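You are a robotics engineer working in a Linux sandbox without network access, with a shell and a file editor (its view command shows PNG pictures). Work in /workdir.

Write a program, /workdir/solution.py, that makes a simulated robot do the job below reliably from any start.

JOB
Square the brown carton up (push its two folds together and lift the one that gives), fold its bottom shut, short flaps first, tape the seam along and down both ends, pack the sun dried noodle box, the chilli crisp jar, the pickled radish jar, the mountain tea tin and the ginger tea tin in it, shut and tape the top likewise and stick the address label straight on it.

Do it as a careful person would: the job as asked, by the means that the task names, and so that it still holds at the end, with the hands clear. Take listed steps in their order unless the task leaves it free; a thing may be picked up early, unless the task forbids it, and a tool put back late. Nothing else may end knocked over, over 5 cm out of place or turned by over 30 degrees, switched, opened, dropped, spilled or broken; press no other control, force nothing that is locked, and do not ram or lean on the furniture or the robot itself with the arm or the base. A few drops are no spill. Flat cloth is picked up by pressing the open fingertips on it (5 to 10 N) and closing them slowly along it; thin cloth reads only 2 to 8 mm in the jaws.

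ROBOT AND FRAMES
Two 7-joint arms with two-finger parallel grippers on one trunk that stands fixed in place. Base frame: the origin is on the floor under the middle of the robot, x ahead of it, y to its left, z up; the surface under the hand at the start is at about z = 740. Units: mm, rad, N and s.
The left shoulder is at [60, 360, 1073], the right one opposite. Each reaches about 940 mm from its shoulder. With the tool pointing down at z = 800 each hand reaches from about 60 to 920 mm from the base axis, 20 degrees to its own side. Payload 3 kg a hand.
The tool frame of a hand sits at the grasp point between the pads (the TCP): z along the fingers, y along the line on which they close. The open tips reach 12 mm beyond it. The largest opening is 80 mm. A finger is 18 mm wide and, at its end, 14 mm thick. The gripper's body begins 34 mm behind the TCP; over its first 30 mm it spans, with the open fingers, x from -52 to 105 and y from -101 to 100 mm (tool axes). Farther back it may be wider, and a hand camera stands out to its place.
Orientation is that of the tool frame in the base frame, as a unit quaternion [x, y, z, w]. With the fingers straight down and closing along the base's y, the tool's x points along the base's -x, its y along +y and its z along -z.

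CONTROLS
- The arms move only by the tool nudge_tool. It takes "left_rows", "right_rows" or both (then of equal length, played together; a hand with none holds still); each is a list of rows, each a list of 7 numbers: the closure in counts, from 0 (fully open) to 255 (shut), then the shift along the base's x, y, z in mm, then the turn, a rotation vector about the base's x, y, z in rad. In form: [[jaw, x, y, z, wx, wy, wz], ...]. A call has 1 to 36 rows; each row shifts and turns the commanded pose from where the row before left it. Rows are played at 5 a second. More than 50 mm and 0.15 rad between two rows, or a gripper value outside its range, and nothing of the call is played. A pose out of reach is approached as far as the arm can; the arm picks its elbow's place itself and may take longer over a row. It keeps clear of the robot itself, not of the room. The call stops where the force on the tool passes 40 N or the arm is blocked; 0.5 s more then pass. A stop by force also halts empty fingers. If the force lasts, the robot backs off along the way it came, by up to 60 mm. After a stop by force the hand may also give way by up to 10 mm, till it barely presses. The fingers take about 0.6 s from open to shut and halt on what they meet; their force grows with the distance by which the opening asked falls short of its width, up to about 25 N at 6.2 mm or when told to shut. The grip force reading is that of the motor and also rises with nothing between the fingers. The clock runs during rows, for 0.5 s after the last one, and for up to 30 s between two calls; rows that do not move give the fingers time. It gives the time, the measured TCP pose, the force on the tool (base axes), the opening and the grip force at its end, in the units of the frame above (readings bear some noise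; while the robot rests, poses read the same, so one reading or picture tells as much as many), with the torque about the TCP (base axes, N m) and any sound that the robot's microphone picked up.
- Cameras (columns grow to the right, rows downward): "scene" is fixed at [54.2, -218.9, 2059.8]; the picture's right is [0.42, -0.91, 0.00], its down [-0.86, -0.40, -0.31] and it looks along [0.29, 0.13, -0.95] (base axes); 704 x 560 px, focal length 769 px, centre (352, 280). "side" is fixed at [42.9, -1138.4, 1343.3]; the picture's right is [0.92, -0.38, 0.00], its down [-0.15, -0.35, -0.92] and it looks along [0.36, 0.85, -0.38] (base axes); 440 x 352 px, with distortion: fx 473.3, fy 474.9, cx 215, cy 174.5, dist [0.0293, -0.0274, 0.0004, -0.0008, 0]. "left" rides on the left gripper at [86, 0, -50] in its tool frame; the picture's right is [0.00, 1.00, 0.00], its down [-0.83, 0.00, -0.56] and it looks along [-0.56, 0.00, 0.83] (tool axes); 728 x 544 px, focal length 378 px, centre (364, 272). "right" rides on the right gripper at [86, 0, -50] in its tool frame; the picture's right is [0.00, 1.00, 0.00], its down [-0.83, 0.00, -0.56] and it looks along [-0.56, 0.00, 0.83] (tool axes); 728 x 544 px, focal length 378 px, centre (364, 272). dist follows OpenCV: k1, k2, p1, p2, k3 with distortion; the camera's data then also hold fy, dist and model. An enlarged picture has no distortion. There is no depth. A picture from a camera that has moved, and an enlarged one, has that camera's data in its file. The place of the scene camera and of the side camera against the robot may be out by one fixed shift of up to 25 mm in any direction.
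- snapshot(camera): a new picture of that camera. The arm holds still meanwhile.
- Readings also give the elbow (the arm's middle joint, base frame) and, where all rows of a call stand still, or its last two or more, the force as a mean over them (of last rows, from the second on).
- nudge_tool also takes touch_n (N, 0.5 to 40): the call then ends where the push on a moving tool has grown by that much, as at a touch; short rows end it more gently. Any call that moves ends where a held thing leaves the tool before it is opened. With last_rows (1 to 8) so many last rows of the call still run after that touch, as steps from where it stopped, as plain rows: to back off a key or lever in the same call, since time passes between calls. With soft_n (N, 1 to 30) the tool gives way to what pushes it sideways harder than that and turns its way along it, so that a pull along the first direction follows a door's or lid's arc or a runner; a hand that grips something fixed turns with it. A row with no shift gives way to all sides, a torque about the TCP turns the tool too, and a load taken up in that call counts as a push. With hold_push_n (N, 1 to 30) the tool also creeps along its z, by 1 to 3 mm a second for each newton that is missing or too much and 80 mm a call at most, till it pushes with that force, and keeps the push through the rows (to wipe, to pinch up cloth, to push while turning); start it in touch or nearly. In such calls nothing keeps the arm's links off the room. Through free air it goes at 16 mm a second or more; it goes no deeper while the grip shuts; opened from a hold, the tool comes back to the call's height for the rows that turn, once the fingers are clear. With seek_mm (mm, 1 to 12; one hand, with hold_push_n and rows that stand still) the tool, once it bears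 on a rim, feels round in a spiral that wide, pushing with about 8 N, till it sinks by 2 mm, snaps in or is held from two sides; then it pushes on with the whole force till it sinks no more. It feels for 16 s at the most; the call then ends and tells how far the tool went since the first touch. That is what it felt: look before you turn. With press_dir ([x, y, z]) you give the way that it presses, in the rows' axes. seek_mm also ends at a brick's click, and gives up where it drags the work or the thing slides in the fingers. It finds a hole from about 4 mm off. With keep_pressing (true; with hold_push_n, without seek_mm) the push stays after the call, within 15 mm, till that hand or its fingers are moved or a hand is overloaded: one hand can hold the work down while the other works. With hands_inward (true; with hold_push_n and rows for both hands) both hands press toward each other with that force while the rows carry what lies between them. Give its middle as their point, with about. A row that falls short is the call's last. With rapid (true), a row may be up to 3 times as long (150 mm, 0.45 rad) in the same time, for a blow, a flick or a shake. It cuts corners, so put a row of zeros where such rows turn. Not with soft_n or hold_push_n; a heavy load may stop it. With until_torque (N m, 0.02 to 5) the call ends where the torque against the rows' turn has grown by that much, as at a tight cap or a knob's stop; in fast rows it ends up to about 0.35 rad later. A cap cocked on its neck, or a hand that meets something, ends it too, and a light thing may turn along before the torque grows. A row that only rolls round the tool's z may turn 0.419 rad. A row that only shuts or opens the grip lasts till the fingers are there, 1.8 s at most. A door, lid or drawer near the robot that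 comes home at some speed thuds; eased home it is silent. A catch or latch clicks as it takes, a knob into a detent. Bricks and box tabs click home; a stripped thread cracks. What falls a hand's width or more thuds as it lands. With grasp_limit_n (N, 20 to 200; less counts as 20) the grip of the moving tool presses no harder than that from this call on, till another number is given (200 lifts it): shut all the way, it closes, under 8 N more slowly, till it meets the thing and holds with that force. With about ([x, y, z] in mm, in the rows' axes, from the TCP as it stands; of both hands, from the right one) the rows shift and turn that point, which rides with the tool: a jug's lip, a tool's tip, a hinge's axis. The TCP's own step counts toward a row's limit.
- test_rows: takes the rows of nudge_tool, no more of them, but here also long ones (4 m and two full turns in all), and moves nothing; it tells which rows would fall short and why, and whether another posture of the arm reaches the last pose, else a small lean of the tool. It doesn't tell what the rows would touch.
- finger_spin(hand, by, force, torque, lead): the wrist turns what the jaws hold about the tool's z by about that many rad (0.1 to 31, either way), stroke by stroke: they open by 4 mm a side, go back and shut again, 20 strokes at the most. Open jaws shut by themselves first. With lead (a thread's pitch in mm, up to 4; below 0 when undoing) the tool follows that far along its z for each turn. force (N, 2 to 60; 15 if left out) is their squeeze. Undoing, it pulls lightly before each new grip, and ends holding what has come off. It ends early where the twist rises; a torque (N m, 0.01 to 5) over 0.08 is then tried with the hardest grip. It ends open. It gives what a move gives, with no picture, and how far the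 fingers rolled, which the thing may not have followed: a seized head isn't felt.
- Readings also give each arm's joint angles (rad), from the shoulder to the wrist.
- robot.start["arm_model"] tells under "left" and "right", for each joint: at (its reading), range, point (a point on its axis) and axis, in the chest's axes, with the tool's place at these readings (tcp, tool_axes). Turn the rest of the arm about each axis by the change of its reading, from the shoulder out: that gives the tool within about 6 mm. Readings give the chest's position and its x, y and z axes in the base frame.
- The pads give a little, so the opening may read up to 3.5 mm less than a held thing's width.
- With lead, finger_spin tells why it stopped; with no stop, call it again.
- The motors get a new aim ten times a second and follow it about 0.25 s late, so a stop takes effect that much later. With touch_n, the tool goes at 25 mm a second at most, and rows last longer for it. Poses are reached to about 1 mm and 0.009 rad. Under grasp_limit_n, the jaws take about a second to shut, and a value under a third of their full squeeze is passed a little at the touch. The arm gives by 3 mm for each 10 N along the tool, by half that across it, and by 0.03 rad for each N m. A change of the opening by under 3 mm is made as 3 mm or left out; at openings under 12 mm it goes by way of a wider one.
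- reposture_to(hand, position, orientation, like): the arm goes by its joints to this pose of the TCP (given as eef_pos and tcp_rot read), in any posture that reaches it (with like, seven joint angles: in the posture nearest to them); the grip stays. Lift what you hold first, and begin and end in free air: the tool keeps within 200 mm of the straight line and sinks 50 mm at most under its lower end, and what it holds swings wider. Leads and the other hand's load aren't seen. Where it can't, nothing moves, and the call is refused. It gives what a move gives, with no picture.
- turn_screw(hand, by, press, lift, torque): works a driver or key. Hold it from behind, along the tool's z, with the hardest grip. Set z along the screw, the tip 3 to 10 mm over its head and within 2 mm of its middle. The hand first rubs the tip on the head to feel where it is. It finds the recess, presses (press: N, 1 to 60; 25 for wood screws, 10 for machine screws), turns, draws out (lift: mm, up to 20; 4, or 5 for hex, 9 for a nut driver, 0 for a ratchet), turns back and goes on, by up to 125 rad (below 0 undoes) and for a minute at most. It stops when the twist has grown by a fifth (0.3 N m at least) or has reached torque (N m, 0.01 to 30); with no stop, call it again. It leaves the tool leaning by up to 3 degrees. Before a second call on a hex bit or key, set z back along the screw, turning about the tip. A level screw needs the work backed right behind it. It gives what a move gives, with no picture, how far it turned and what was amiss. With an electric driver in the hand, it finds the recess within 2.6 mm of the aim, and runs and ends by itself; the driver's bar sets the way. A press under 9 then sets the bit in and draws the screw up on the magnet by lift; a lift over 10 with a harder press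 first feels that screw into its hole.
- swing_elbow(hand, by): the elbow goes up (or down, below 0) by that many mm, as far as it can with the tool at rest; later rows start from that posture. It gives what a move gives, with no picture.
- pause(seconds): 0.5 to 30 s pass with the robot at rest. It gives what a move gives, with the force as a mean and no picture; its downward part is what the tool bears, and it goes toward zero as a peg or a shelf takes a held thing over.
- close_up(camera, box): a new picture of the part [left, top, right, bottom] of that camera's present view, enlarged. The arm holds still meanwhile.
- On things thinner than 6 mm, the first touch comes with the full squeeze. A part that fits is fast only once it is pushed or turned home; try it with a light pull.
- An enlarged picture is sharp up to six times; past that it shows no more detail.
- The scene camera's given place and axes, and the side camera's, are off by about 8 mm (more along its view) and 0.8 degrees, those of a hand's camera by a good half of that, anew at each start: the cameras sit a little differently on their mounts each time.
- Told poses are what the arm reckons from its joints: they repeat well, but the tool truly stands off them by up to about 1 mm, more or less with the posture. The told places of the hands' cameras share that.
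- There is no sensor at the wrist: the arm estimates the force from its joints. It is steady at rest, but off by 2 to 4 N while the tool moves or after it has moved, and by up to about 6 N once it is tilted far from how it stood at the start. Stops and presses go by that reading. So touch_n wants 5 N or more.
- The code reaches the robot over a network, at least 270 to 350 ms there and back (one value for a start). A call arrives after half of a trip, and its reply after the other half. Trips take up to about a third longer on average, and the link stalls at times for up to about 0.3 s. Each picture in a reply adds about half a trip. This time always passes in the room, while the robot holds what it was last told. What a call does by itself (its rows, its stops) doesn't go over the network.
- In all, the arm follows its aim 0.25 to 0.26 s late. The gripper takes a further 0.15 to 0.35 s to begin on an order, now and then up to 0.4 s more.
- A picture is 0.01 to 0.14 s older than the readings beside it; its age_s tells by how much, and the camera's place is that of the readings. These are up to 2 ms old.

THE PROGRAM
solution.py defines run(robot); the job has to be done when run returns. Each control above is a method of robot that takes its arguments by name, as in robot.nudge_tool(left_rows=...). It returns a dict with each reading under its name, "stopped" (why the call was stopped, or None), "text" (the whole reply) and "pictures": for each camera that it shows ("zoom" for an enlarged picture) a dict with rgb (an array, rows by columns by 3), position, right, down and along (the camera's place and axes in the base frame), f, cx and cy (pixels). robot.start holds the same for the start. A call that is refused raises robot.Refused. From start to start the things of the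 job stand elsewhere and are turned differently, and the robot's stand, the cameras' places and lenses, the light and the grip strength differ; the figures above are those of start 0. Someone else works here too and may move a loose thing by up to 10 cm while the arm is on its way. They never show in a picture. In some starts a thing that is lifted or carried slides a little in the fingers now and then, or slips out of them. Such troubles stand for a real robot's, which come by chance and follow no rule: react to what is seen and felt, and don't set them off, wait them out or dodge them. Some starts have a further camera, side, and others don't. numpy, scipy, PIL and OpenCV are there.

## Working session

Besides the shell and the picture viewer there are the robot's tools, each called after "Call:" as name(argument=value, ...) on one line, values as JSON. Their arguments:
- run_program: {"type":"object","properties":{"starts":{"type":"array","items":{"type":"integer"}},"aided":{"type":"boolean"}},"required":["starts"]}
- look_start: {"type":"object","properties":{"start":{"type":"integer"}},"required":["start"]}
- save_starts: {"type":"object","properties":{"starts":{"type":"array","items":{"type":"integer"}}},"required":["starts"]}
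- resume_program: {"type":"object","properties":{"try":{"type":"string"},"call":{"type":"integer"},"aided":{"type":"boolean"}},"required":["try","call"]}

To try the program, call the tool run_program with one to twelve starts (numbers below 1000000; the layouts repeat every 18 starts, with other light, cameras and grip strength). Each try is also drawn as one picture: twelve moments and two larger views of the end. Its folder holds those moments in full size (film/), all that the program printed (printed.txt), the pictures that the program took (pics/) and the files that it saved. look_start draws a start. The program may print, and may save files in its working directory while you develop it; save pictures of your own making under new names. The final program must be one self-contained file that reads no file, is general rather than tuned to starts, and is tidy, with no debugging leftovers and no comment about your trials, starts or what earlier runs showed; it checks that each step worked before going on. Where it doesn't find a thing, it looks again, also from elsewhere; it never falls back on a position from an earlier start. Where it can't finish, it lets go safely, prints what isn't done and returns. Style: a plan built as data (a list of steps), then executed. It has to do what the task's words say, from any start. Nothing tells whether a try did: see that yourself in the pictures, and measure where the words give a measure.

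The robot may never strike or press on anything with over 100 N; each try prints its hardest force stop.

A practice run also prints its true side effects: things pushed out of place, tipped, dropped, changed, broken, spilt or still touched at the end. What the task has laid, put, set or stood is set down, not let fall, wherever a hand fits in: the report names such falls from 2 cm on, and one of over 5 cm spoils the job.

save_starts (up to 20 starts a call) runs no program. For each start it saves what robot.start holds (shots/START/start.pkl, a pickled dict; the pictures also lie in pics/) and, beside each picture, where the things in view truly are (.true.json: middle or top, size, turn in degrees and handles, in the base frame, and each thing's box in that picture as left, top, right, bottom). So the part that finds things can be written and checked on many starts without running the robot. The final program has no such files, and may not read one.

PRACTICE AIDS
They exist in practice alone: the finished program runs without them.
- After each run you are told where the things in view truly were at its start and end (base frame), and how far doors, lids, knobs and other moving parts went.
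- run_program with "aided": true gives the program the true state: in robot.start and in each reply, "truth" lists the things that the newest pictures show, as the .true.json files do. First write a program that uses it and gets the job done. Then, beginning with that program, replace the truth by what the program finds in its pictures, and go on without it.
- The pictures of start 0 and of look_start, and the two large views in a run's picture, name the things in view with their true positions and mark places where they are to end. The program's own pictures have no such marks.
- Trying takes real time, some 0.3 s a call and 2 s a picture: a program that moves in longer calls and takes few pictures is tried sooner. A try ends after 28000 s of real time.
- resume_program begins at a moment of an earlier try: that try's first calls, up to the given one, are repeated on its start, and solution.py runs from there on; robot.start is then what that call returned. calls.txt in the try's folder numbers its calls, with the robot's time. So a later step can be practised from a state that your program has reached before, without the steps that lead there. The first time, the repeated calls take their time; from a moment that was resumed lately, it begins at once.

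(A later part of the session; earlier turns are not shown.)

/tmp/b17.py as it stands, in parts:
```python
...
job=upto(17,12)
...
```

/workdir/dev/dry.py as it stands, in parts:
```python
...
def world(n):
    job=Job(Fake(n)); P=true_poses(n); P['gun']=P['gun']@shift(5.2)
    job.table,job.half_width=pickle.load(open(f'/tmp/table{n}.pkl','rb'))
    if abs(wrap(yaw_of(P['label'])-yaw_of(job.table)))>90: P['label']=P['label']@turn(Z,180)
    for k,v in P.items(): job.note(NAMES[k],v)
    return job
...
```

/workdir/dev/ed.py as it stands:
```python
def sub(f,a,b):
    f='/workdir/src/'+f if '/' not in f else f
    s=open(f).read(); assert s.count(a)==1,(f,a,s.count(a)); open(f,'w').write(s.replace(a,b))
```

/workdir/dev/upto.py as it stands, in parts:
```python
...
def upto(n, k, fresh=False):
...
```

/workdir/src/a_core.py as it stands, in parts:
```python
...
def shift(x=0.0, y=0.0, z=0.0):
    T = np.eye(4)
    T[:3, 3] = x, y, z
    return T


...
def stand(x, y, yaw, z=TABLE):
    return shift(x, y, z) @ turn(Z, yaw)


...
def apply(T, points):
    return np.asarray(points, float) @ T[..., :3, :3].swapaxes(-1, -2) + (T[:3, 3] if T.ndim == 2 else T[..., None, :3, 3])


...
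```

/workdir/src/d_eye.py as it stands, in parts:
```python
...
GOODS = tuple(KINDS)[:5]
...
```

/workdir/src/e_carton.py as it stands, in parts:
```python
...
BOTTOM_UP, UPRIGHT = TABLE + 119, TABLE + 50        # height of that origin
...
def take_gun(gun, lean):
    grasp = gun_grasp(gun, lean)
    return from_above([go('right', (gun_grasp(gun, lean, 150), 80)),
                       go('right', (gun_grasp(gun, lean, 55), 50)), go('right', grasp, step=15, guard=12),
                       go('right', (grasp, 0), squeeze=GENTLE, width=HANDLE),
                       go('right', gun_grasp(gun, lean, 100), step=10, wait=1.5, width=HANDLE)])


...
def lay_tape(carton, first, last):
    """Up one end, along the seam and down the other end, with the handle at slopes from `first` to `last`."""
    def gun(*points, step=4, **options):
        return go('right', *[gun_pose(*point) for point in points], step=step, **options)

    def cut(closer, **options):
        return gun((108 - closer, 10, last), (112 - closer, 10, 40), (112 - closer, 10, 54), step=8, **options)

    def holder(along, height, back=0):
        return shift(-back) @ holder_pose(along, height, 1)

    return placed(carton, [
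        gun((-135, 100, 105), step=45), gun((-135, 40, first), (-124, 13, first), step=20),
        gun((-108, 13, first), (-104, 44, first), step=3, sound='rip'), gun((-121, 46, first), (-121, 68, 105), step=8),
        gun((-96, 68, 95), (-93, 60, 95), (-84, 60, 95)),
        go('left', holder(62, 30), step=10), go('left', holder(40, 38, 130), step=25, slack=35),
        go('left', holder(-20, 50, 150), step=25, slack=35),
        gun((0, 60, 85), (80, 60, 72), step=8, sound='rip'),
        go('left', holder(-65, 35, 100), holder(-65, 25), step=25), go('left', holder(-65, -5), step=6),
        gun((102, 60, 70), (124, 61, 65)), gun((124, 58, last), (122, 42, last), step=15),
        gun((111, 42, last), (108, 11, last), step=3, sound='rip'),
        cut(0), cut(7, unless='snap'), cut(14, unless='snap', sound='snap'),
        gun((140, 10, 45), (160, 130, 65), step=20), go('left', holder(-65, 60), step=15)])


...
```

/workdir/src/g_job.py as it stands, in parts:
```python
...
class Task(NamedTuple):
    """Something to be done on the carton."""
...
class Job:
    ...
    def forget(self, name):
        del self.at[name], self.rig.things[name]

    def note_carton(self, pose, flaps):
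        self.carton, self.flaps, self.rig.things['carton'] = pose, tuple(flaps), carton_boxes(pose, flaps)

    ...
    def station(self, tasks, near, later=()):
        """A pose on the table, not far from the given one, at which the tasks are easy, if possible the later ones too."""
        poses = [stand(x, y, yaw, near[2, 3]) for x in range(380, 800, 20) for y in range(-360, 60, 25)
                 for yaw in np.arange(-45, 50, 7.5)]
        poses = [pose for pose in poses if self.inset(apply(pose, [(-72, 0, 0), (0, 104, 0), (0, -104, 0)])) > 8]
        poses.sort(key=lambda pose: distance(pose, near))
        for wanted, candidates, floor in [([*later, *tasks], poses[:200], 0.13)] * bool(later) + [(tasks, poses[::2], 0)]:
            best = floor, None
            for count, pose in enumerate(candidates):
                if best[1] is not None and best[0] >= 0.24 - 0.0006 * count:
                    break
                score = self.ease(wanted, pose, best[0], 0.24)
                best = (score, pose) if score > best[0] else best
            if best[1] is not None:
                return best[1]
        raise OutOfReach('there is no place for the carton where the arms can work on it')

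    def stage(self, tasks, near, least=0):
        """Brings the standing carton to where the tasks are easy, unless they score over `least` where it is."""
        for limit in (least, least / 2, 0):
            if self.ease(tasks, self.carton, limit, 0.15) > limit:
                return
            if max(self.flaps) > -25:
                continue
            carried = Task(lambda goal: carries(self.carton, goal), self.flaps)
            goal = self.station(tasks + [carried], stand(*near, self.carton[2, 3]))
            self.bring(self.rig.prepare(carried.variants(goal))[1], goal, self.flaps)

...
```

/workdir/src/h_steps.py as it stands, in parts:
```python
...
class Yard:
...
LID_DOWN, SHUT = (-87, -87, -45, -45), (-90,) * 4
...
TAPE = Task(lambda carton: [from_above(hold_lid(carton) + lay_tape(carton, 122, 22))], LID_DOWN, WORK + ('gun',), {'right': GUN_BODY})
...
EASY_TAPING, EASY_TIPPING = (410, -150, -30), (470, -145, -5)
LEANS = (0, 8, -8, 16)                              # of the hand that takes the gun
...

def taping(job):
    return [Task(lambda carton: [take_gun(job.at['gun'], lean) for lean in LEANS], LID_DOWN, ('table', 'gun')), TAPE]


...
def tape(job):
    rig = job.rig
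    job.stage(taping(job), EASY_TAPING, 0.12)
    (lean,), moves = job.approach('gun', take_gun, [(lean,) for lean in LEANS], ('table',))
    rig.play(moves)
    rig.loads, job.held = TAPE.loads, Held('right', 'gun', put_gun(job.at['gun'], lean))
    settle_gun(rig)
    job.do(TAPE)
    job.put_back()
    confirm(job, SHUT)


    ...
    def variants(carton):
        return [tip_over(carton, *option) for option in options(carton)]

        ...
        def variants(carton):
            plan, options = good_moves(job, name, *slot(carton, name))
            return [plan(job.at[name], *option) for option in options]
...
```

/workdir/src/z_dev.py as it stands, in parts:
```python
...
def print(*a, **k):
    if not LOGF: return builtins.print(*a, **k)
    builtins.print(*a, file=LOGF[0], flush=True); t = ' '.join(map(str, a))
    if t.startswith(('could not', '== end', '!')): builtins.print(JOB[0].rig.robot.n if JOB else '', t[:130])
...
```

View /workdir/pics/m1.png

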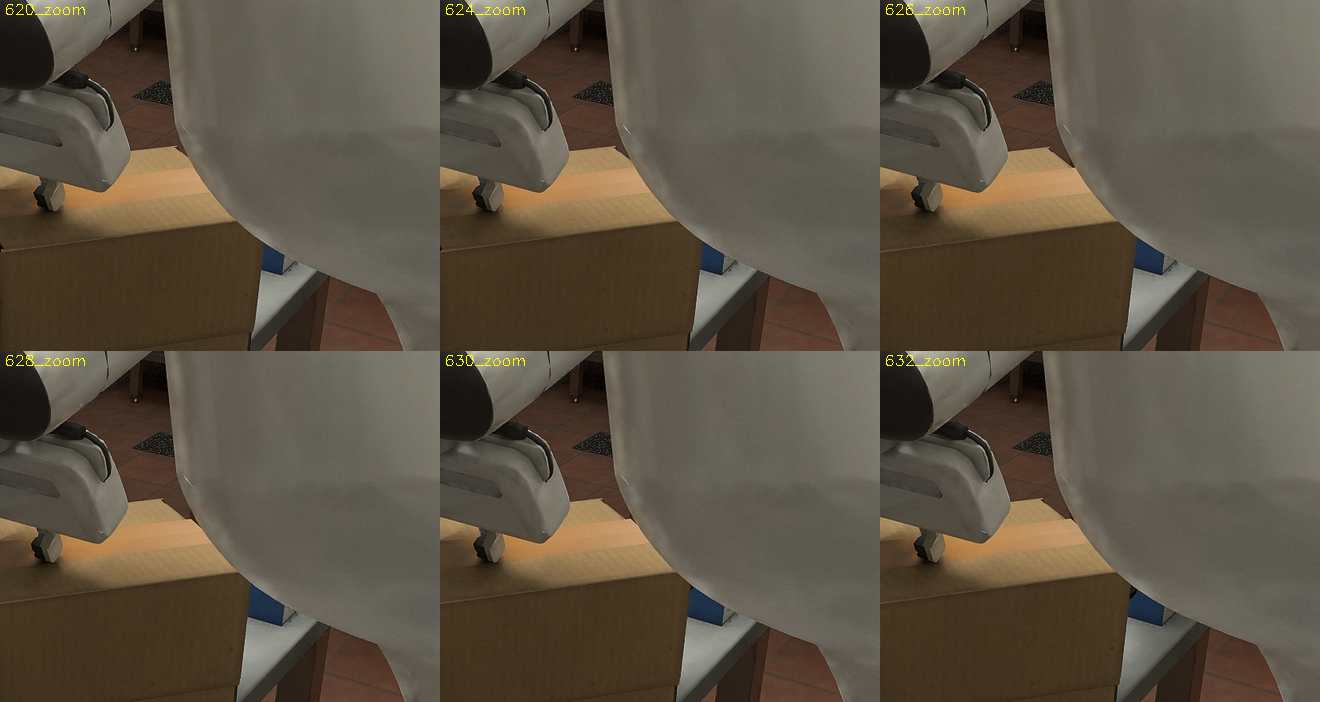

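```bash
cd /workdir; export OMP_NUM_THREADS=1; cat > /tmp/e1.py <<'E'
exec(open('/workdir/dev/ed.py').read())
sub('e_carton.py','gun((-96, 68, 95), (-93, 60, 95), (-84, 60, 95)),','gun((-88, 68, 99), (-85, 60, 99), (-72, 60, 99)),')
sub('e_carton.py','gun((124, 58, last), (122, 42, last), step=15),','gun((124, 58, last), (123, 42, last), (118, 34, last), step=15),')
sub('e_carton.py','gun((111, 42, last), (108, 11, last), step=3','gun((111, 33, last), (108, 11, last), step=3')
sub('h_steps.py','''def taping(job):
    return [Task(lambda carton: [take_gun(job.at['gun'], lean) for lean in LEANS], LID_DOWN, ('table', 'gun')), TAPE]
''','''def taping(job, spare=18):
    """Fetching the gun and taping, with that much to spare of the right arm's reach."""
    return [Task(lambda carton: [take_gun(job.at['gun'], lean) for lean in LEANS], LID_DOWN, ('table', 'gun')),
            TAPE._replace(variants=lambda carton: TAPE.variants(shift(spare, spare / 2) @ carton)), TAPE]
''')
sub('h_steps.py','job.stage(taping(job), EASY_TAPING, 0.12)','job.stage(taping(job, 10), EASY_TAPING, 0.1, taping(job))')
sub('g_job.py','''    def stage(self, tasks, near, least=0):''','''    def stage(self, tasks, near, least=0, harder=()):''')
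sub('g_job.py','''self.station(tasks + [carried], stand(*near, self.carton[2, 3]))''','''self.station(tasks + [carried], stand(*near, self.carton[2, 3]), harder)''')
sub('g_job.py','''for yaw in np.arange(-45, 50, 7.5)]''','''for yaw in np.arange(-52.5, 50, 7.5)]''')
E
python3 /tmp/e1.py
cat > /tmp/t8.py <<'E'
exec(open('/workdir/dev/upto.py').read())
n=int(A[1]); job=world(n); rig=job.rig; rig.loads=TAPE.loads
for g in GOODS+('flat',): job.forget(g)
for x,y,yaw in eval(A[2]):
    p=stand(*apply(job.table,(x,y,0))[:2],yaw,BOTTOM_UP); job.note_carton(p,LID_DOWN); print('==',x,y,yaw,p[:2,3]); why(TAPE.variants(p)[0],TAPE.touching)
E
python3 /tmp/t8.py 15 "[(100,120,-90),(100,200,-90),(100,120,-135),(100,120,180),(120,0,-135),(120,0,180)]" | cut -c1-330
```

```text
== 100 120 -90 [ 573.1 -134. ]
left [-0.42] err 6 at 43/45 [ 636.5 -135.4 1090. ] limit j4 0.34 at 44 j4min 0.45 j6 0.91 {}
right [-2.27] err 21 at 33/45 [ 303.  -134.   991.6] limit j4 0.00 at 32 j4min 0.77 j6 0.09 {'trunk': (59, 79)}
arms [0.94, 0.94, 0.99, 1.1, 1.03, 1.01, 0.87, 0.78, 0.74, 0.76, 0.76, 0.76, 0.76, 0.84, 1.01, 0.87, 0.65, 0.35, 0.36, 0.73, 1.02, 0.99, 0.93, 1.02, 1.09, 1.19, 0.96, 0.63, 0.55, 0.44, 0.72, 0.86, 1.03, 1.14, 1.27, 1.07, 0.93, 0.89, 0.86, 0.77, 0.79, 0.91, 1.05, 1.22, 1.23]
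== 100 200 -90 [516.5 -77.5]
left [0.62, 0.62, 0.61, 0.6, 0.59, 0.57] err 0 at 41/45 [579.8 -78.9 985.3] limit j4 0.85 at 20 j4min 1.35 j6 0.78 {}
right [-4.79] err 43 at 33/45 [246.3 -77.5 991.6] limit j4 0.00 at 32 j4min 1.27 j6 0.02 {'trunk': (38, 32)}
arms [1.1, 1.1, 1.13, 1.1, 1.03, 1.01, 0.87, 0.78, 0.74, 0.76, 0.76, 0.76, 0.76, 0.84, 1.01, 0.87, 0.65, 0.35, 0.36, 0.73, 1.02, 0.99, 0.93, 1.02, 1.09, 1.18, 0.93, 0.63, 0.51, 0.39, 0.67, 0.83, 0.91, 0.95, 1.2, 1.04, 0.89, 0.86, 0.82, 0.73, 0.74, 0.86, 1.01, 1.21, 1.21]
== 100 120 -135 [ 573.1 -134. ]
left [-9.01] err 91 at 43/45 [ 616.9 -179.7 1090. ] limit j4 0.12 at 44 j4min 0.22 j6 0.86 {}
right [-0.09] err 0 at 22/45 [ 626.  -186.9 1091.8] limit j2 0.03 at 14 j4min 1.98 j6 0.13 {}
arms [1.15, 1.15, 1.14, 1.1, 1.03, 1.01, 0.87, 0.78, 0.74, 0.76, 0.76, 0.76, 0.76, 0.84, 1.01, 0.87, 0.65, 0.35, 0.36, 0.73, 1.02, 1.03, 0.92, 0.75, 0.76, 0.59, 0.54, 0.15, -0.49, -0.19, -0.12, -0.16, -0.15, 0.1, -0.21, 0.08, -0.22, -0.06, -0.26, -0.21, -0.13, -0.2, -0.18, -0.2, -0.22]
== 100 120 180 [ 573.1 -134. ]
left [-13.91] err 139 at 21/45 [ 721.7 -152.3  975.3] limit j7 0.00 at 0 j4min 0.29 j6 1.07 {}
right [-0.13] err 0 at 14/45 [ 573.1 -381.5 1004.7] limit j5 0.00 at 13 j4min 1.73 j6 0.27 {}
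arms [1.27, 1.27, 1.21, 1.1, 1.03, 1.01, 0.87, 0.78, 0.74, 0.76, 0.76, 0.76, 0.76, 0.84, 1.01, 0.87, 0.65, 0.34, 0.36, 0.56, 0.57, 0.56, 0.12, -1.07, -1.18, -0.72, -0.58, -1.03, -0.45, -0.37, -0.53, -0.42, -0.34, -0.18, -0.32, -0.04, -0.53, -0.39, -0.62, -0.56, -0.33, -0.54, -0.49, -0.65, -0.56]
== 120 0 -135 [ 672.2 -204.5]
left [-20.91] err 204 at 44/45 [ 716.  -250.3 1090. ] limit j4 0.00 at 8 j4min 0.10 j6 1.33 {}
right [-7.41] err 23 at 34/45 [488.3 -20.6 968.6] limit j5 0.00 at 31 j4min 1.46 j6 0.35 {'trunk': (-63, 184)}
arms [1.1, 1.1, 1.14, 1.1, 1.03, 1.01, 0.87, 0.82, 0.88, 0.91, 0.96, 0.94, 0.99, 1.05, 1.28, 1.08, 0.9, 0.47, 0.52, 0.72, 0.93, 1.02, 0.91, 0.68, 0.3, 0.17, -0.07, -0.73, -1.22, -1.26, -0.75, -1.01, -0.58, 0.16, -0.01, -0.76, -1.03, -0.96, -1.19, -0.71, -0.34, -0.3, -0.41, -0.51, -0.79]
== 120 0 180 [ 672.2 -204.5]
left [-25.6] err 248 at 21/45 [ 820.8 -222.9  975.3] limit j7 0.00 at 0 j4min 0.39 j6 1.62 {'trunk': (56, 454)}
right [-0.09] err 1 at 23/45 [ 672.2 -220.3 1094.2] limit j5 0.00 at 14 j4min 1.74 j6 0.19 {}
arms [1.32, 1.35, 1.28, 1.1, 1.03, 1.01, 0.87, 0.89, 0.85, 0.92, 0.9, 1.0, 0.96, 1.23, 1.1, 1.32, 0.86, 0.71, 0.53, 0.7, 0.68, 0.74, 0.19, -0.96, -1.33, -0.99, -0.95, -0.8, -1.37, -1.26, -0.68, -0.41, -0.3, -0.19, 0.09, -0.3, -0.21, -0.28, -0.15, -0.49, -0.21, -0.24, -0.27, -0.23, -0.29]
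```

```bash
cd /workdir; cp -r src /workdir/dev/src_118; python3 dev/mk.py - 99; (OMP_NUM_THREADS=1 nohup nice python3 dev/dry.py 99 1 17 5 2 7 0 3 4 6 8 9 10 11 12 13 14 > /tmp/dry_all.txt 2>&1 &) ; sleep 400; grep -v "^arms" /tmp/dry_all.txt | sed 's/|2clear.*|6sq/|6sq/' | cut -c1-400
```

```text
1: 1choose_ [155.0, 25.0, 0] (31s)|6square @514,-196,0|7stand_b @440,-210,-38 (69s)|9fold_lo 0.15|11tip @460,-185,0 @500,-185,0|12stand_u @440,-185,0 (121s)|22tape @440,-235,-38|24stick 0.09
17: 1choose_ [155.0, 25.0, 5] (63s)|6square @515,-246,5|7stand_b @530,-184,5 @440,-210,-38 (69s)|9fold_lo 0.15|11tip @460,-185,0 @500,-185,0|12stand_u @460,-235,0 (142s)|22tape @440,-210,-38|24stick 0.09
```

Call:
run_program(starts=[109,110,113,115,112], aided=true)

```text
start 109: the program ran to its end; ended at 2343 s after 997 calls; force stops 0; side effects: none; picture: runs/118_start109/film.png
truly, at the start (base frame, mm): brown carton middle [565.0, -150.0, 742.0], turned -90.0 degrees; sun dried noodle box middle [730.0, -110.0, 760.0], turned -90.0 degrees; brown carton inside top [523.0, -150.0, 813.0], turned -90.0 degrees; chilli crisp jar middle [495.0, 115.0, 772.0], turned -81.0 degrees; pickled radish jar middle [449.0, 25.0, 772.0], turned 164.0 degrees; mountain tea tin middle [408.0, 99.0, 774.0], turned 171.0 degrees; ginger tea tin middle [581.0, 39.0, 774.0], turned 17.0 degrees; address label middle [673.0, 48.0, 815.0], turned -90.0 degrees; brown carton back wall middle [565.0, -290.0, 751.0], turned to 178.0 degrees (shut 90.0, open 0.0); brown carton right wall middle [565.0, -320.0, 744.0], turned to 2.0 degrees (shut 90.0, open 0.0); brown carton back bottom flap middle [481.0, -290.0, 751.0], turned to 0.0 degrees (shut 90.0, open 0.0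); brown carton back top flap middle [649.0, -290.0, 751.0], turned to 0.0 degrees (shut 90.0, open 0.0); brown carton right bottom flap middle [485.0, -320.0, 744.0], turned to -0.0 degrees (shut 90.0, open 0.0); brown carton right top flap middle [645.0, -320.0, 744.0], turned to -0.0 degrees (shut 90.0, open 0.0); brown carton left wall middle [565.0, -120.0, 748.0], turned to 2.0 degrees (shut 90.0, open 0.0); brown carton front bottom flap middle [481.0, -150.0, 742.0], turned to 0.0 degrees (shut 90.0, open 0.0)
truly, at the end (base frame, mm): brown carton middle [502.0, -269.0, 790.0], turned -125.0 degrees; sun dried noodle box middle [443.0, -226.0, 763.0], turned -35.0 degrees; brown carton inside top [444.0, -228.0, 748.0], turned -125.0 degrees; chilli crisp jar middle [441.0, -285.0, 779.0], turned -176.0 degrees; pickled radish jar middle [389.0, -246.0, 779.0], turned 159.0 degrees; mountain tea tin middle [502.0, -207.0, 781.0], turned 145.0 degrees; ginger tea tin middle [450.0, -168.0, 781.0], turned -35.0 degrees; address label middle [475.0, -247.0, 840.0], turned 145.0 degrees; brown carton right top flap middle [408.0, -281.0, 834.0], turned to 89.9 degrees (shut 90.0, open 0.0)
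truly, parts that move: brown carton back wall turns from 90 (shut) to 0 (open) degrees: 178 at the start, 45 to 178 on the way, 88.3 at the end; brown carton right wall turns from 90 (shut) to 0 (open) degrees: 2 at the start, 2 to 135 on the way, 91.7 at the end; brown carton back bottom flap turns from 90 (shut) to 0 (open) degrees: 0 at the start, -1.8 to 90.4 on the way, 90 at the end; brown carton back top flap turns from 90 (shut) to 0 (open) degrees: 0 at the start, -130.9 to 90.4 on the way, 90.2 at the end; brown carton right bottom flap turns from 90 (shut) to 0 (open) degrees: -0 at the start, -0 to 112.7 on the way, 89.7 at the end; brown carton right top flap turns from 90 (shut) to 0 (open) degrees: -0 at the start, -139.6 to 102.9 on the way, 89.9 at the end; brown carton left wall turns from 90 (shut) to 0 (open) degrees: 2 at the start, 2 to 135 on the way, 91.7 at the end; brown carton front bottom flap turns from 90 (shut) to 0 (open) degrees: 0 at the start, 0 to 90.3 on the way, 90 at the end
762 could not fold the long top flaps: the jaws do not hold what they should
997 == end (call 997)

start 110: the program ran to its end; ended at 1755 s after 789 calls; force stops 0; side effects: none; picture: runs/118_start110/film.png
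truly, at the start (base frame, mm): brown carton middle [416.0, -226.0, 742.0], turned -81.0 degrees; sun dried noodle box middle [626.0, -191.0, 760.0], turned -88.0 degrees; brown carton inside top [374.0, -232.0, 813.0], turned -81.0 degrees; chilli crisp jar middle [331.0, -36.0, 772.0], turned -12.0 degrees; pickled radish jar middle [318.0, 46.0, 772.0], turned -145.0 degrees; mountain tea tin middle [403.0, 45.0, 774.0], turned -154.0 degrees; ginger tea tin middle [467.0, -37.0, 774.0], turned -97.0 degrees; address label middle [578.0, -2.0, 815.0], turned -93.0 degrees; brown carton back top flap middle [520.0, -352.0, 751.0], turned to 0.0 degrees (shut 90.0, open 0.0); brown carton right top flap middle [521.0, -382.0, 744.0], turned to -0.0 degrees (shut 90.0, open 0.0); brown carton back wall middle [437.0, -364.0, 751.0], turned to 178.0 degrees (shut 90.0, open 0.0); brown carton right wall middle [442.0, -394.0, 744.0], turned to 2.0 degrees (shut 90.0, open 0.0); red tape gun middle [486.0, -543.0, 769.0], turned -3.0 degrees; brown carton back bottom flap middle [354.0, -377.0, 751.0], turned to 0.0 degrees (shut 90.0, open 0.0); brown carton right bottom flap middle [363.0, -406.0, 744.0], turned to -0.0 degrees (shut 90.0, open 0.0); brown carton front top flap middle [499.0, -213.0, 742.0], turned to 0.0 degrees (shut 90.0, open 0.0)
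truly, at the end (base frame, mm): brown carton middle [466.0, -288.0, 790.0], turned -117.0 degrees; sun dried noodle box middle [407.0, -250.0, 763.0], turned -27.0 degrees; brown carton inside top [402.0, -255.0, 748.0], turned -117.0 degrees; chilli crisp jar middle [418.0, -310.0, 779.0], turned 26.0 degrees; pickled radish jar middle [356.0, -283.0, 779.0], turned -173.0 degrees; mountain tea tin middle [457.0, -224.0, 781.0], turned -117.0 degrees; ginger tea tin middle [397.0, -192.0, 781.0], turned -116.0 degrees; address label middle [578.0, -2.0, 815.0], turned -93.0 degrees; brown carton right top flap middle [370.0, -319.0, 858.0], turned to 48.6 degrees (shut 90.0, open 0.0); brown carton front top flap middle [484.0, -297.0, 867.0], turned to -34.7 degrees (shut 90.0, open 0.0); brown carton right wall middle [357.0, -343.0, 790.0], turned to 92.3 degrees (shut 90.0, open 0.0); red tape gun middle [488.0, -544.0, 769.0], turned -2.0 degrees
truly, parts that move: brown carton back top flap turns from 90 (shut) to 0 (open) degrees: 0 at the start, -129.5 to 1.3 on the way, -19.6 at the end; brown carton right top flap turns from 90 (shut) to 0 (open) degrees: -0 at the start, -139.8 to 104.4 on the way, 48.6 at the end; brown carton back wall turns from 90 (shut) to 0 (open) degrees: 178 at the start, 45.2 to 178 on the way, 87.7 at the end; brown carton right wall turns from 90 (shut) to 0 (open) degrees: 2 at the start, 2 to 134.8 on the way, 92.3 at the end; brown carton back bottom flap turns from 90 (shut) to 0 (open) degrees: 0 at the start, -2 to 90.3 on the way, 90 at the end; brown carton right bottom flap turns from 90 (shut) to 0 (open) degrees: -0 at the start, -0 to 113.2 on the way, 89.7 at the end; brown carton front top flap turns from 90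 (shut) to 0 (open) degrees: 0 at the start, -130.8 to 1.3 on the way, -34.7 at the end; brown carton left wall turns from 90 (shut) to 0 (open) degrees: 2 at the start, 2 to 134.8 on the way, 92.3 at the end
100 could not put the goods aside: the jaws do not hold what they should
754 could not fold the long top flaps: the arms cannot reach their work
765 could not fold the long top flaps: the arms cannot reach their work
776 could not fold the long top flaps: the arms cannot reach their work
787 could not fold the long top flaps: the arms cannot reach their work

start 113: the program ran to its end; ended at 2248 s after 944 calls; force stops 0; side effects: none; picture: runs/118_start113/film.png
truly, at the start (base frame, mm): brown carton middle [373.0, -52.0, 742.0], turned -95.0 degrees; sun dried noodle box middle [575.0, -41.0, 760.0], turned -90.0 degrees; brown carton inside top [331.0, -48.0, 813.0], turned -95.0 degrees; chilli crisp jar middle [266.0, 170.0, 772.0], turned -97.0 degrees; pickled radish jar middle [388.0, 135.0, 772.0], turned 89.0 degrees; mountain tea tin middle [471.0, 216.0, 774.0], turned -105.0 degrees; ginger tea tin middle [470.0, 92.0, 774.0], turned -84.0 degrees; address label middle [541.0, 139.0, 815.0], turned -90.0 degrees; carton leaflet middle [717.0, -167.0, 873.0], turned -91.0 degrees; brown carton back top flap middle [445.0, -198.0, 751.0], turned to 0.0 degrees (shut 90.0, open 0.0); label feeder middle [574.0, 139.0, 777.0], turned -90.0 degrees; brown carton front top flap middle [457.0, -59.0, 742.0], turned to 0.0 degrees (shut 90.0, open 0.0); brown carton left top flap middle [455.0, -29.0, 748.0], turned to 0.0 degrees (shut 90.0, open 0.0); brown carton back wall middle [361.0, -191.0, 751.0], turned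 to 178.0 degrees (shut 90.0, open 0.0); brown carton right wall middle [359.0, -222.0, 744.0], turned to 2.0 degrees (shut 90.0, open 0.0); brown carton left wall middle [376.0, -22.0, 748.0], turned to 2.0 degrees (shut 90.0, open 0.0)
truly, at the end (base frame, mm): brown carton middle [449.0, -167.0, 790.0], turned -95.0 degrees; sun dried noodle box middle [378.0, -157.0, 763.0], turned -6.0 degrees; brown carton inside top [378.0, -161.0, 748.0], turned -95.0 degrees; chilli crisp jar middle [402.0, -211.0, 779.0], turned 78.0 degrees; pickled radish jar middle [341.0, -203.0, 779.0], turned 115.0 degrees; mountain tea tin middle [414.0, -115.0, 781.0], turned -97.0 degrees; ginger tea tin middle [350.0, -108.0, 781.0], turned 84.0 degrees; address label middle [410.0, -164.0, 840.0], turned -5.0 degrees
truly, parts that move: brown carton back top flap turns from 90 (shut) to 0 (open) degrees: 0 at the start, -132 to 90.4 on the way, 90.2 at the end; brown carton front top flap turns from 90 (shut) to 0 (open) degrees: 0 at the start, -128.4 to 90.3 on the way, 90.2 at the end; brown carton left top flap turns from 90 (shut) to 0 (open) degrees: 0 at the start, -140.7 to 102.8 on the way, 89.9 at the end; brown carton back wall turns from 90 (shut) to 0 (open) degrees: 178 at the start, 45.1 to 178 on the way, 88.3 at the end; brown carton right wall turns from 90 (shut) to 0 (open) degrees: 2 at the start, 2 to 134.9 on the way, 91.7 at the end; brown carton left wall turns from 90 (shut) to 0 (open) degrees: 2 at the start, 2 to 134.9 on the way, 91.7 at the end; brown carton back bottom flap turns from 90 (shut) to 0 (open) degrees: 0 at the start, -2 to 90.2 on the way, 90 at the end; brown carton right bottom flap turns from 90 (shut) to 0 (open) degrees: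 -0 at the start, -0 to 113.8 on the way, 89.7 at the end
944 == end (call 944)

start 115: the program ran to its end; ended at 2143 s after 910 calls; force stops 0; side effects: none; picture: runs/118_start115/film.png
truly, at the start (base frame, mm): brown carton middle [445.0, -65.0, 742.0], turned -99.0 degrees; sun dried noodle box middle [677.0, -15.0, 760.0], turned -88.0 degrees; brown carton inside top [404.0, -59.0, 813.0], turned -99.0 degrees; chilli crisp jar middle [351.0, 136.0, 772.0], turned -46.0 degrees; pickled radish jar middle [465.0, 119.0, 772.0], turned 9.0 degrees; mountain tea tin middle [455.0, 196.0, 774.0], turned -118.0 degrees; ginger tea tin middle [541.0, 117.0, 774.0], turned -58.0 degrees; address label middle [612.0, 131.0, 815.0], turned -92.0 degrees; brown carton back top flap middle [506.0, -217.0, 751.0], turned to 0.0 degrees (shut 90.0, open 0.0); red tape gun middle [498.0, -396.0, 769.0], turned 4.0 degrees; brown carton right top flap middle [497.0, -246.0, 744.0], turned to -0.0 degrees (shut 90.0, open 0.0); label feeder middle [645.0, 129.0, 777.0], turned -92.0 degrees; carton leaflet middle [815.0, -158.0, 873.0], turned -90.0 degrees; brown carton back wall middle [423.0, -203.0, 751.0], turned to 178.0 degrees (shut 90.0, open 0.0); brown carton right wall middle [418.0, -233.0, 744.0], turned to 2.0 degrees (shut 90.0, open 0.0); brown carton front top flap middle [528.0, -79.0, 742.0], turned to 0.0 degrees (shut 90.0, open 0.0)
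truly, at the end (base frame, mm): brown carton middle [488.0, -190.0, 790.0], turned -90.0 degrees; sun dried noodle box middle [417.0, -188.0, 763.0], turned 179.0 degrees; brown carton inside top [416.0, -189.0, 748.0], turned -90.0 degrees; chilli crisp jar middle [444.0, -237.0, 779.0], turned 103.0 degrees; pickled radish jar middle [383.0, -235.0, 779.0], turned -15.0 degrees; mountain tea tin middle [449.0, -142.0, 781.0], turned -91.0 degrees; ginger tea tin middle [384.0, -141.0, 781.0], turned -91.0 degrees; address label middle [451.0, -192.0, 840.0], turned 180.0 degrees
truly, parts that move: brown carton back top flap turns from 90 (shut) to 0 (open) degrees: 0 at the start, -130 to 90.4 on the way, 90.2 at the end; brown carton right top flap turns from 90 (shut) to 0 (open) degrees: -0 at the start, -140.2 to 104.6 on the way, 89.9 at the end; brown carton back wall turns from 90 (shut) to 0 (open) degrees: 178 at the start, 45 to 178 on the way, 89.4 at the end; brown carton right wall turns from 90 (shut) to 0 (open) degrees: 2 at the start, 2 to 135 on the way, 90.6 at the end; brown carton front top flap turns from 90 (shut) to 0 (open) degrees: 0 at the start, -129.9 to 90.2 on the way, 90.2 at the end; brown carton left top flap turns from 90 (shut) to 0 (open) degrees: 0 at the start, -139.4 to 102.9 on the way, 89.9 at the end; brown carton back bottom flap turns from 90 (shut) to 0 (open) degrees: 0 at the start, -1.6 to 90.3 on the way, 90 at the end; brown carton right bottom flap turns from 90 (shut) to 0 (open) degrees: -0 at the start, -0 to 113.5 on the way, 89.7 at the end
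910 == end (call 910)

start 112: the program ran to its end; ended at 2170 s after 922 calls; force stops 0; side effects: none; picture: runs/118_start112/film.png
truly, at the start (base frame, mm): brown carton middle [411.0, -126.0, 742.0], turned -100.0 degrees; sun dried noodle box middle [628.0, -54.0, 760.0], turned -91.0 degrees; brown carton inside top [369.0, -118.0, 813.0], turned -100.0 degrees; chilli crisp jar middle [488.0, 75.0, 772.0], turned 105.0 degrees; pickled radish jar middle [291.0, 139.0, 772.0], turned -105.0 degrees; mountain tea tin middle [332.0, 52.0, 774.0], turned 162.0 degrees; ginger tea tin middle [406.0, 42.0, 774.0], turned 166.0 degrees; address label middle [636.0, 86.0, 815.0], turned -90.0 degrees; label feeder middle [669.0, 86.0, 777.0], turned -90.0 degrees; brown carton back top flap middle [469.0, -278.0, 751.0], turned to 0.0 degrees (shut 90.0, open 0.0); brown carton back wall middle [387.0, -263.0, 751.0], turned to 178.0 degrees (shut 90.0, open 0.0); brown carton right top flap middle [460.0, -307.0, 744.0], turned to -0.0 degrees (shut 90.0, open 0.0); brown carton front top flap middle [493.0, -140.0, 742.0], turned to 0.0 degrees (shut 90.0, open 0.0); brown carton left top flap middle [495.0, -110.0, 748.0], turned to 0.0 degrees (shut 90.0, open 0.0); brown carton right wall middle [381.0, -293.0, 744.0], turned to 2.0 degrees (shut 90.0, open 0.0); brown carton left wall middle [416.0, -96.0, 748.0], turned to 2.0 degrees (shut 90.0, open 0.0)
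truly, at the end (base frame, mm): brown carton middle [495.0, -214.0, 790.0], turned -92.0 degrees; sun dried noodle box middle [426.0, -210.0, 763.0], turned 178.0 degrees; brown carton inside top [423.0, -212.0, 748.0], turned -92.0 degrees; chilli crisp jar middle [457.0, -260.0, 779.0], turned 103.0 degrees; pickled radish jar middle [392.0, -260.0, 779.0], turned -77.0 degrees; mountain tea tin middle [461.0, -166.0, 781.0], turned -92.0 degrees; ginger tea tin middle [394.0, -162.0, 781.0], turned -2.0 degrees; address label middle [457.0, -212.0, 840.0], turned 179.0 degrees; brown carton right top flap middle [421.0, -277.0, 834.0], turned to 89.9 degrees (shut 90.0, open 0.0); red tape gun middle [452.0, -447.0, 769.0], turned -2.0 degrees
truly, parts that move: brown carton back top flap turns from 90 (shut) to 0 (open) degrees: 0 at the start, -129 to 90.3 on the way, 90.2 at the end; brown carton back wall turns from 90 (shut) to 0 (open) degrees: 178 at the start, 45.2 to 178 on the way, 89.7 at the end; brown carton right top flap turns from 90 (shut) to 0 (open) degrees: -0 at the start, -139.1 to 103.3 on the way, 89.9 at the end; brown carton front top flap turns from 90 (shut) to 0 (open) degrees: 0 at the start, -130.6 to 90.3 on the way, 90.2 at the end; brown carton left top flap turns from 90 (shut) to 0 (open) degrees: 0 at the start, -139.7 to 103.8 on the way, 89.9 at the end; brown carton right wall turns from 90 (shut) to 0 (open) degrees: 2 at the start, 2 to 134.8 on the way, 90.3 at the end; brown carton left wall turns from 90 (shut) to 0 (open) degrees: 2 at the start, 2 to 134.8 on the way, 90.3 at the end; brown carton back bottom flap turns from 90 (shut) to 0 (open) degrees: 0 at the start, -2 to 90.3 on the way, 90 at the end
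922 == end (call 922)
```

```bash
cd /workdir; ls; ls src dev; wc -l src/*; cat /tmp/dry_all.txt | tail -40; ls runs | tail -20; ps aux | grep -c dry.py
```

```text
dev
pics
runs
shots
solution.py
src
start0
dev:
base.py
bk.py
bundle.py
cal.py
col.py
collect.py
dry.py
ed.py
fold.py
geo.py
gun.py
k2.py
kin.py
lay.py
layouts.py
mk.py
mont.py
off.py
pic.py
pl.py
refit.py
refit2.py
scan2.py
scan_fold.py
scan_joint.py
scan_tape.py
see.py
show.sh
sq.py
src_118
st.py
test_survey.py
tip.py
top.py
upto.py

src:
a_core.py
b_arm.py
c_rig.py
d_eye.py
e_carton.py
g_job.py
h_steps.py
i_run.py
z_dev.py
   141 src/a_core.py
    93 src/b_arm.py
   277 src/c_rig.py
   308 src/d_eye.py
   339 src/e_carton.py
   274 src/g_job.py
   517 src/h_steps.py
    26 src/i_run.py
   133 src/z_dev.py
  2108 total
1: 1choose_ [155.0, 25.0, 0] (31s)|2clear_g [gin 223,336] [mou 33,326] [chi 93,336] [rad 93,266]|5clear_g [rad 43,266] [noo 43,-246]|6square @514,-196,0|7stand_b @440,-210,-38 (69s)|9fold_lo 0.15|11tip @460,-185,0 @500,-185,0|12stand_u @440,-185,0 (121s)|22tape @440,-235,-38|24stick 0.09
17: 1choose_ [155.0, 25.0, 5] (63s)|2clear_g [rad 273,336] [gin 33,266] [chi 73,336] [mou 192,296]|5clear_g [noo 232,-335]|6square @515,-246,5|7stand_b @530,-184,5 @440,-210,-38 (69s)|9fold_lo 0.15|11tip @460,-185,0 @500,-185,0|12stand_u @460,-235,0 (142s)|22tape @440,-210,-38|24stick 0.09
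left [0.41, 0.35, 0.25, 0.24, 0.18] err 0 at 5/24 [404.8  78.3 835. ] limit j4 0.43 at 4 j4min 2.32 j6 0.34 {}
right [0.02, 0.01, -0.05] err 0 at 5/24 [ 355.2 -298.3  835. ] limit j4 0.03 at 4 j4min 2.71 j6 0.24 {'trunk': (9, 119)}
arms [1.62, 1.62, 1.61, 1.59, 1.56, 1.54, 1.44, 1.43, 1.32, 1.12, 0.93, 0.72, 0.51, 0.25, 0.29, 0.27, 0.25, 0.6, 0.87, 1.09, 1.03, 0.94, 1.05, 1.13]
5: 1choose_ [155.0, 55.0, 5] (49s)|2clear_g [rad 193,306] [gin 550,276]|5clear_g [noo 499,336]|6square 0.07 @364,-64,5|7stand_b @380,-110,-22 (34s)|11tip @420,-85,-15 0.12|12stand_u @380,-110,-7 (43s)|13spread_ 0.05|19fold_sh 0.02|22tape @380,-160,-7 (37s)
2: 1choose_ [170.0, 10.0, 5] (59s)|2clear_g [mou 450,336] [chi 63,256] [gin 202,256]|5clear_g 0.10 [noo 223,336]|6square @430,-259,5|7stand_b @484,-194,-5 @420,-210,-30 (65s)|11tip @460,-185,-7|12stand_u @420,-235,0 (77s)|14pack 0.12|16pack  (60s)|21fold_lo  (31s)|22tape @400,-185,-15 (113s)
7: 1choose_ [140.0, 10.0, 0] (167s)|2clear_g 0.11 [gin 232,336] [mou 73,336] [rad 192,256] (89s)|5clear_g 0.09 [noo 475,336]|6square 0.15 @450,-111,0|7stand_b @420,-135,-38 (83s)|11tip @460,-135,-7 @499,-140,-7 (87s)|12stand_u @420,-185,0 (58s)|22tape 0.15
0: 1choose_ [140.0, 40.0, 0] (45s)|2clear_g [mou 242,336] [rad 42,286] [gin 192,286] [chi 82,336]|5clear_g [noo 172,-336]|6square 0.12 @401,-130,0|7stand_b @380,-110,-22 (103s)|11tip @460,-135,-7 (70s)|12stand_u @420,-160,0 (75s)|22tape @400,-185,-15 (39s)
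3: 1choose_ [155.0, 25.0, 0]|2clear_g [mou 213,286] [rad 33,295] [chi 93,336] [gin 93,266] (31s)|5clear_g [noo 213,-336]|6square @465,-143,0|7stand_b @420,-135,-38 (117s)|11tip @460,-135,-7 @499,-140,-7 (55s)|12stand_u @420,-210,-7 (190s)|13spread_ 0.15|19fold_sh 0.15
4: 1choose_ [170.0, 25.0, 0] (72s)|2clear_g [mou 103,336] [chi 223,266] [gin 103,266]|5clear_g [noo 273,326]|6square 0.15 @429,-143,0|7stand_b @380,-110,-22 (213s)|11tip @460,-135,-7 (71s)|12stand_u @420,-210,0 (48s)
6: 1choose_ [170.0, 25.0, 0] (35s)|2clear_g [gin 500,306] [chi 113,266]|5clear_g [noo 33,296]|6square @431,-143,0|7stand_b @380,-110,-22 (61s)|11tip @460,-135,-7 (50s)|12stand_u @420,-210,0 (39s)
8: 1choose_ [125.0, 25.0, 0] (32s)|2clear_g [gin 203,336] [rad 203,266] [mou 53,336] [chi 43,266]|5clear_g [noo 213,-336]|6square @435,-144,0|7stand_b @420,-135,-38 (81s)|11tip @460,-135,-7 @499,-140,-7 (55s)|12stand_u @420,-210,0 (35s)
9: 1choose_ [170.0, 10.0, 0]|2clear_g [mou 223,286] [gin 113,336]|5clear_g [noo 113,-336]|6square @480,-161,0|7stand_b @420,-135,-38 (73s)|11tip @460,-135,-7 @499,-140,-7 (63s)|12stand_u @420,-210,0 (42s)
10: 1choose_ [185.0, 25.0, 0] (32s)|2clear_g [rad 243,306] [gin 33,206] [chi 33,266] 0.15 [noo 123,286]|6square @445,-144,0|7stand_b @380,-110,-22 (37s)|11tip @420,-110,0|12stand_u @420,-210,0 (34s)|20raise_l 0.05
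11: 1choose_ [170.0, 25.0, 0] (58s)|2clear_g [gin 273,336] [mou 243,266] [rad 33,236]|5clear_g [noo 113,286]|6square @432,-92,0|7stand_b @380,-110,-22 (156s)|11tip @440,-110,0 (45s)|12stand_u @420,-160,0 (72s)|16pack  (37s)|22tape @380,-160,-7 (144s)
12: 1choose_ [139.0, 3.0, -3]|2clear_g [mou 53,336] [rad 73,255]|5clear_g [noo 242,336] (44s)|6square 0.11 @450,-116,-3|7stand_b @420,-135,-38 (134s)|11tip @460,-135,0 (106s)|12stand_u @420,-185,0 (206s)|22tape 0.15
13: 1choose_ [155.0, 25.0, 0] (79s)|2clear_g [mou 223,326] [gin 223,266] [rad 499,326]|5clear_g [noo 293,-336]|6square 0.13 @414,-142,0|7stand_b @380,-110,-22 (102s)|11tip @460,-135,-7 (57s)|12stand_u @420,-210,0 (55s)
14: 1choose_ [140.0, 10.0, 0]|2clear_g [gin 53,256] [rad 253,276]|5clear_g [noo 73,-336]|6square @451,-159,0|7stand_b @400,-160,7 (296s)|10tape @420,-210,-30 (97s)|11tip @460,-185,0 @500,-185,0 (50s)|12stand_u @420,-210,0 (50s)
113_start75
113_start76
113_start78
113_start81
113_start83
113_start85
114_start90
114_start91
114_start92
114_start95
114_start96
114_start97
115_start97
116_start97
117_start91
118_start109
118_start110
118_start112
118_start113
118_start115
1
```

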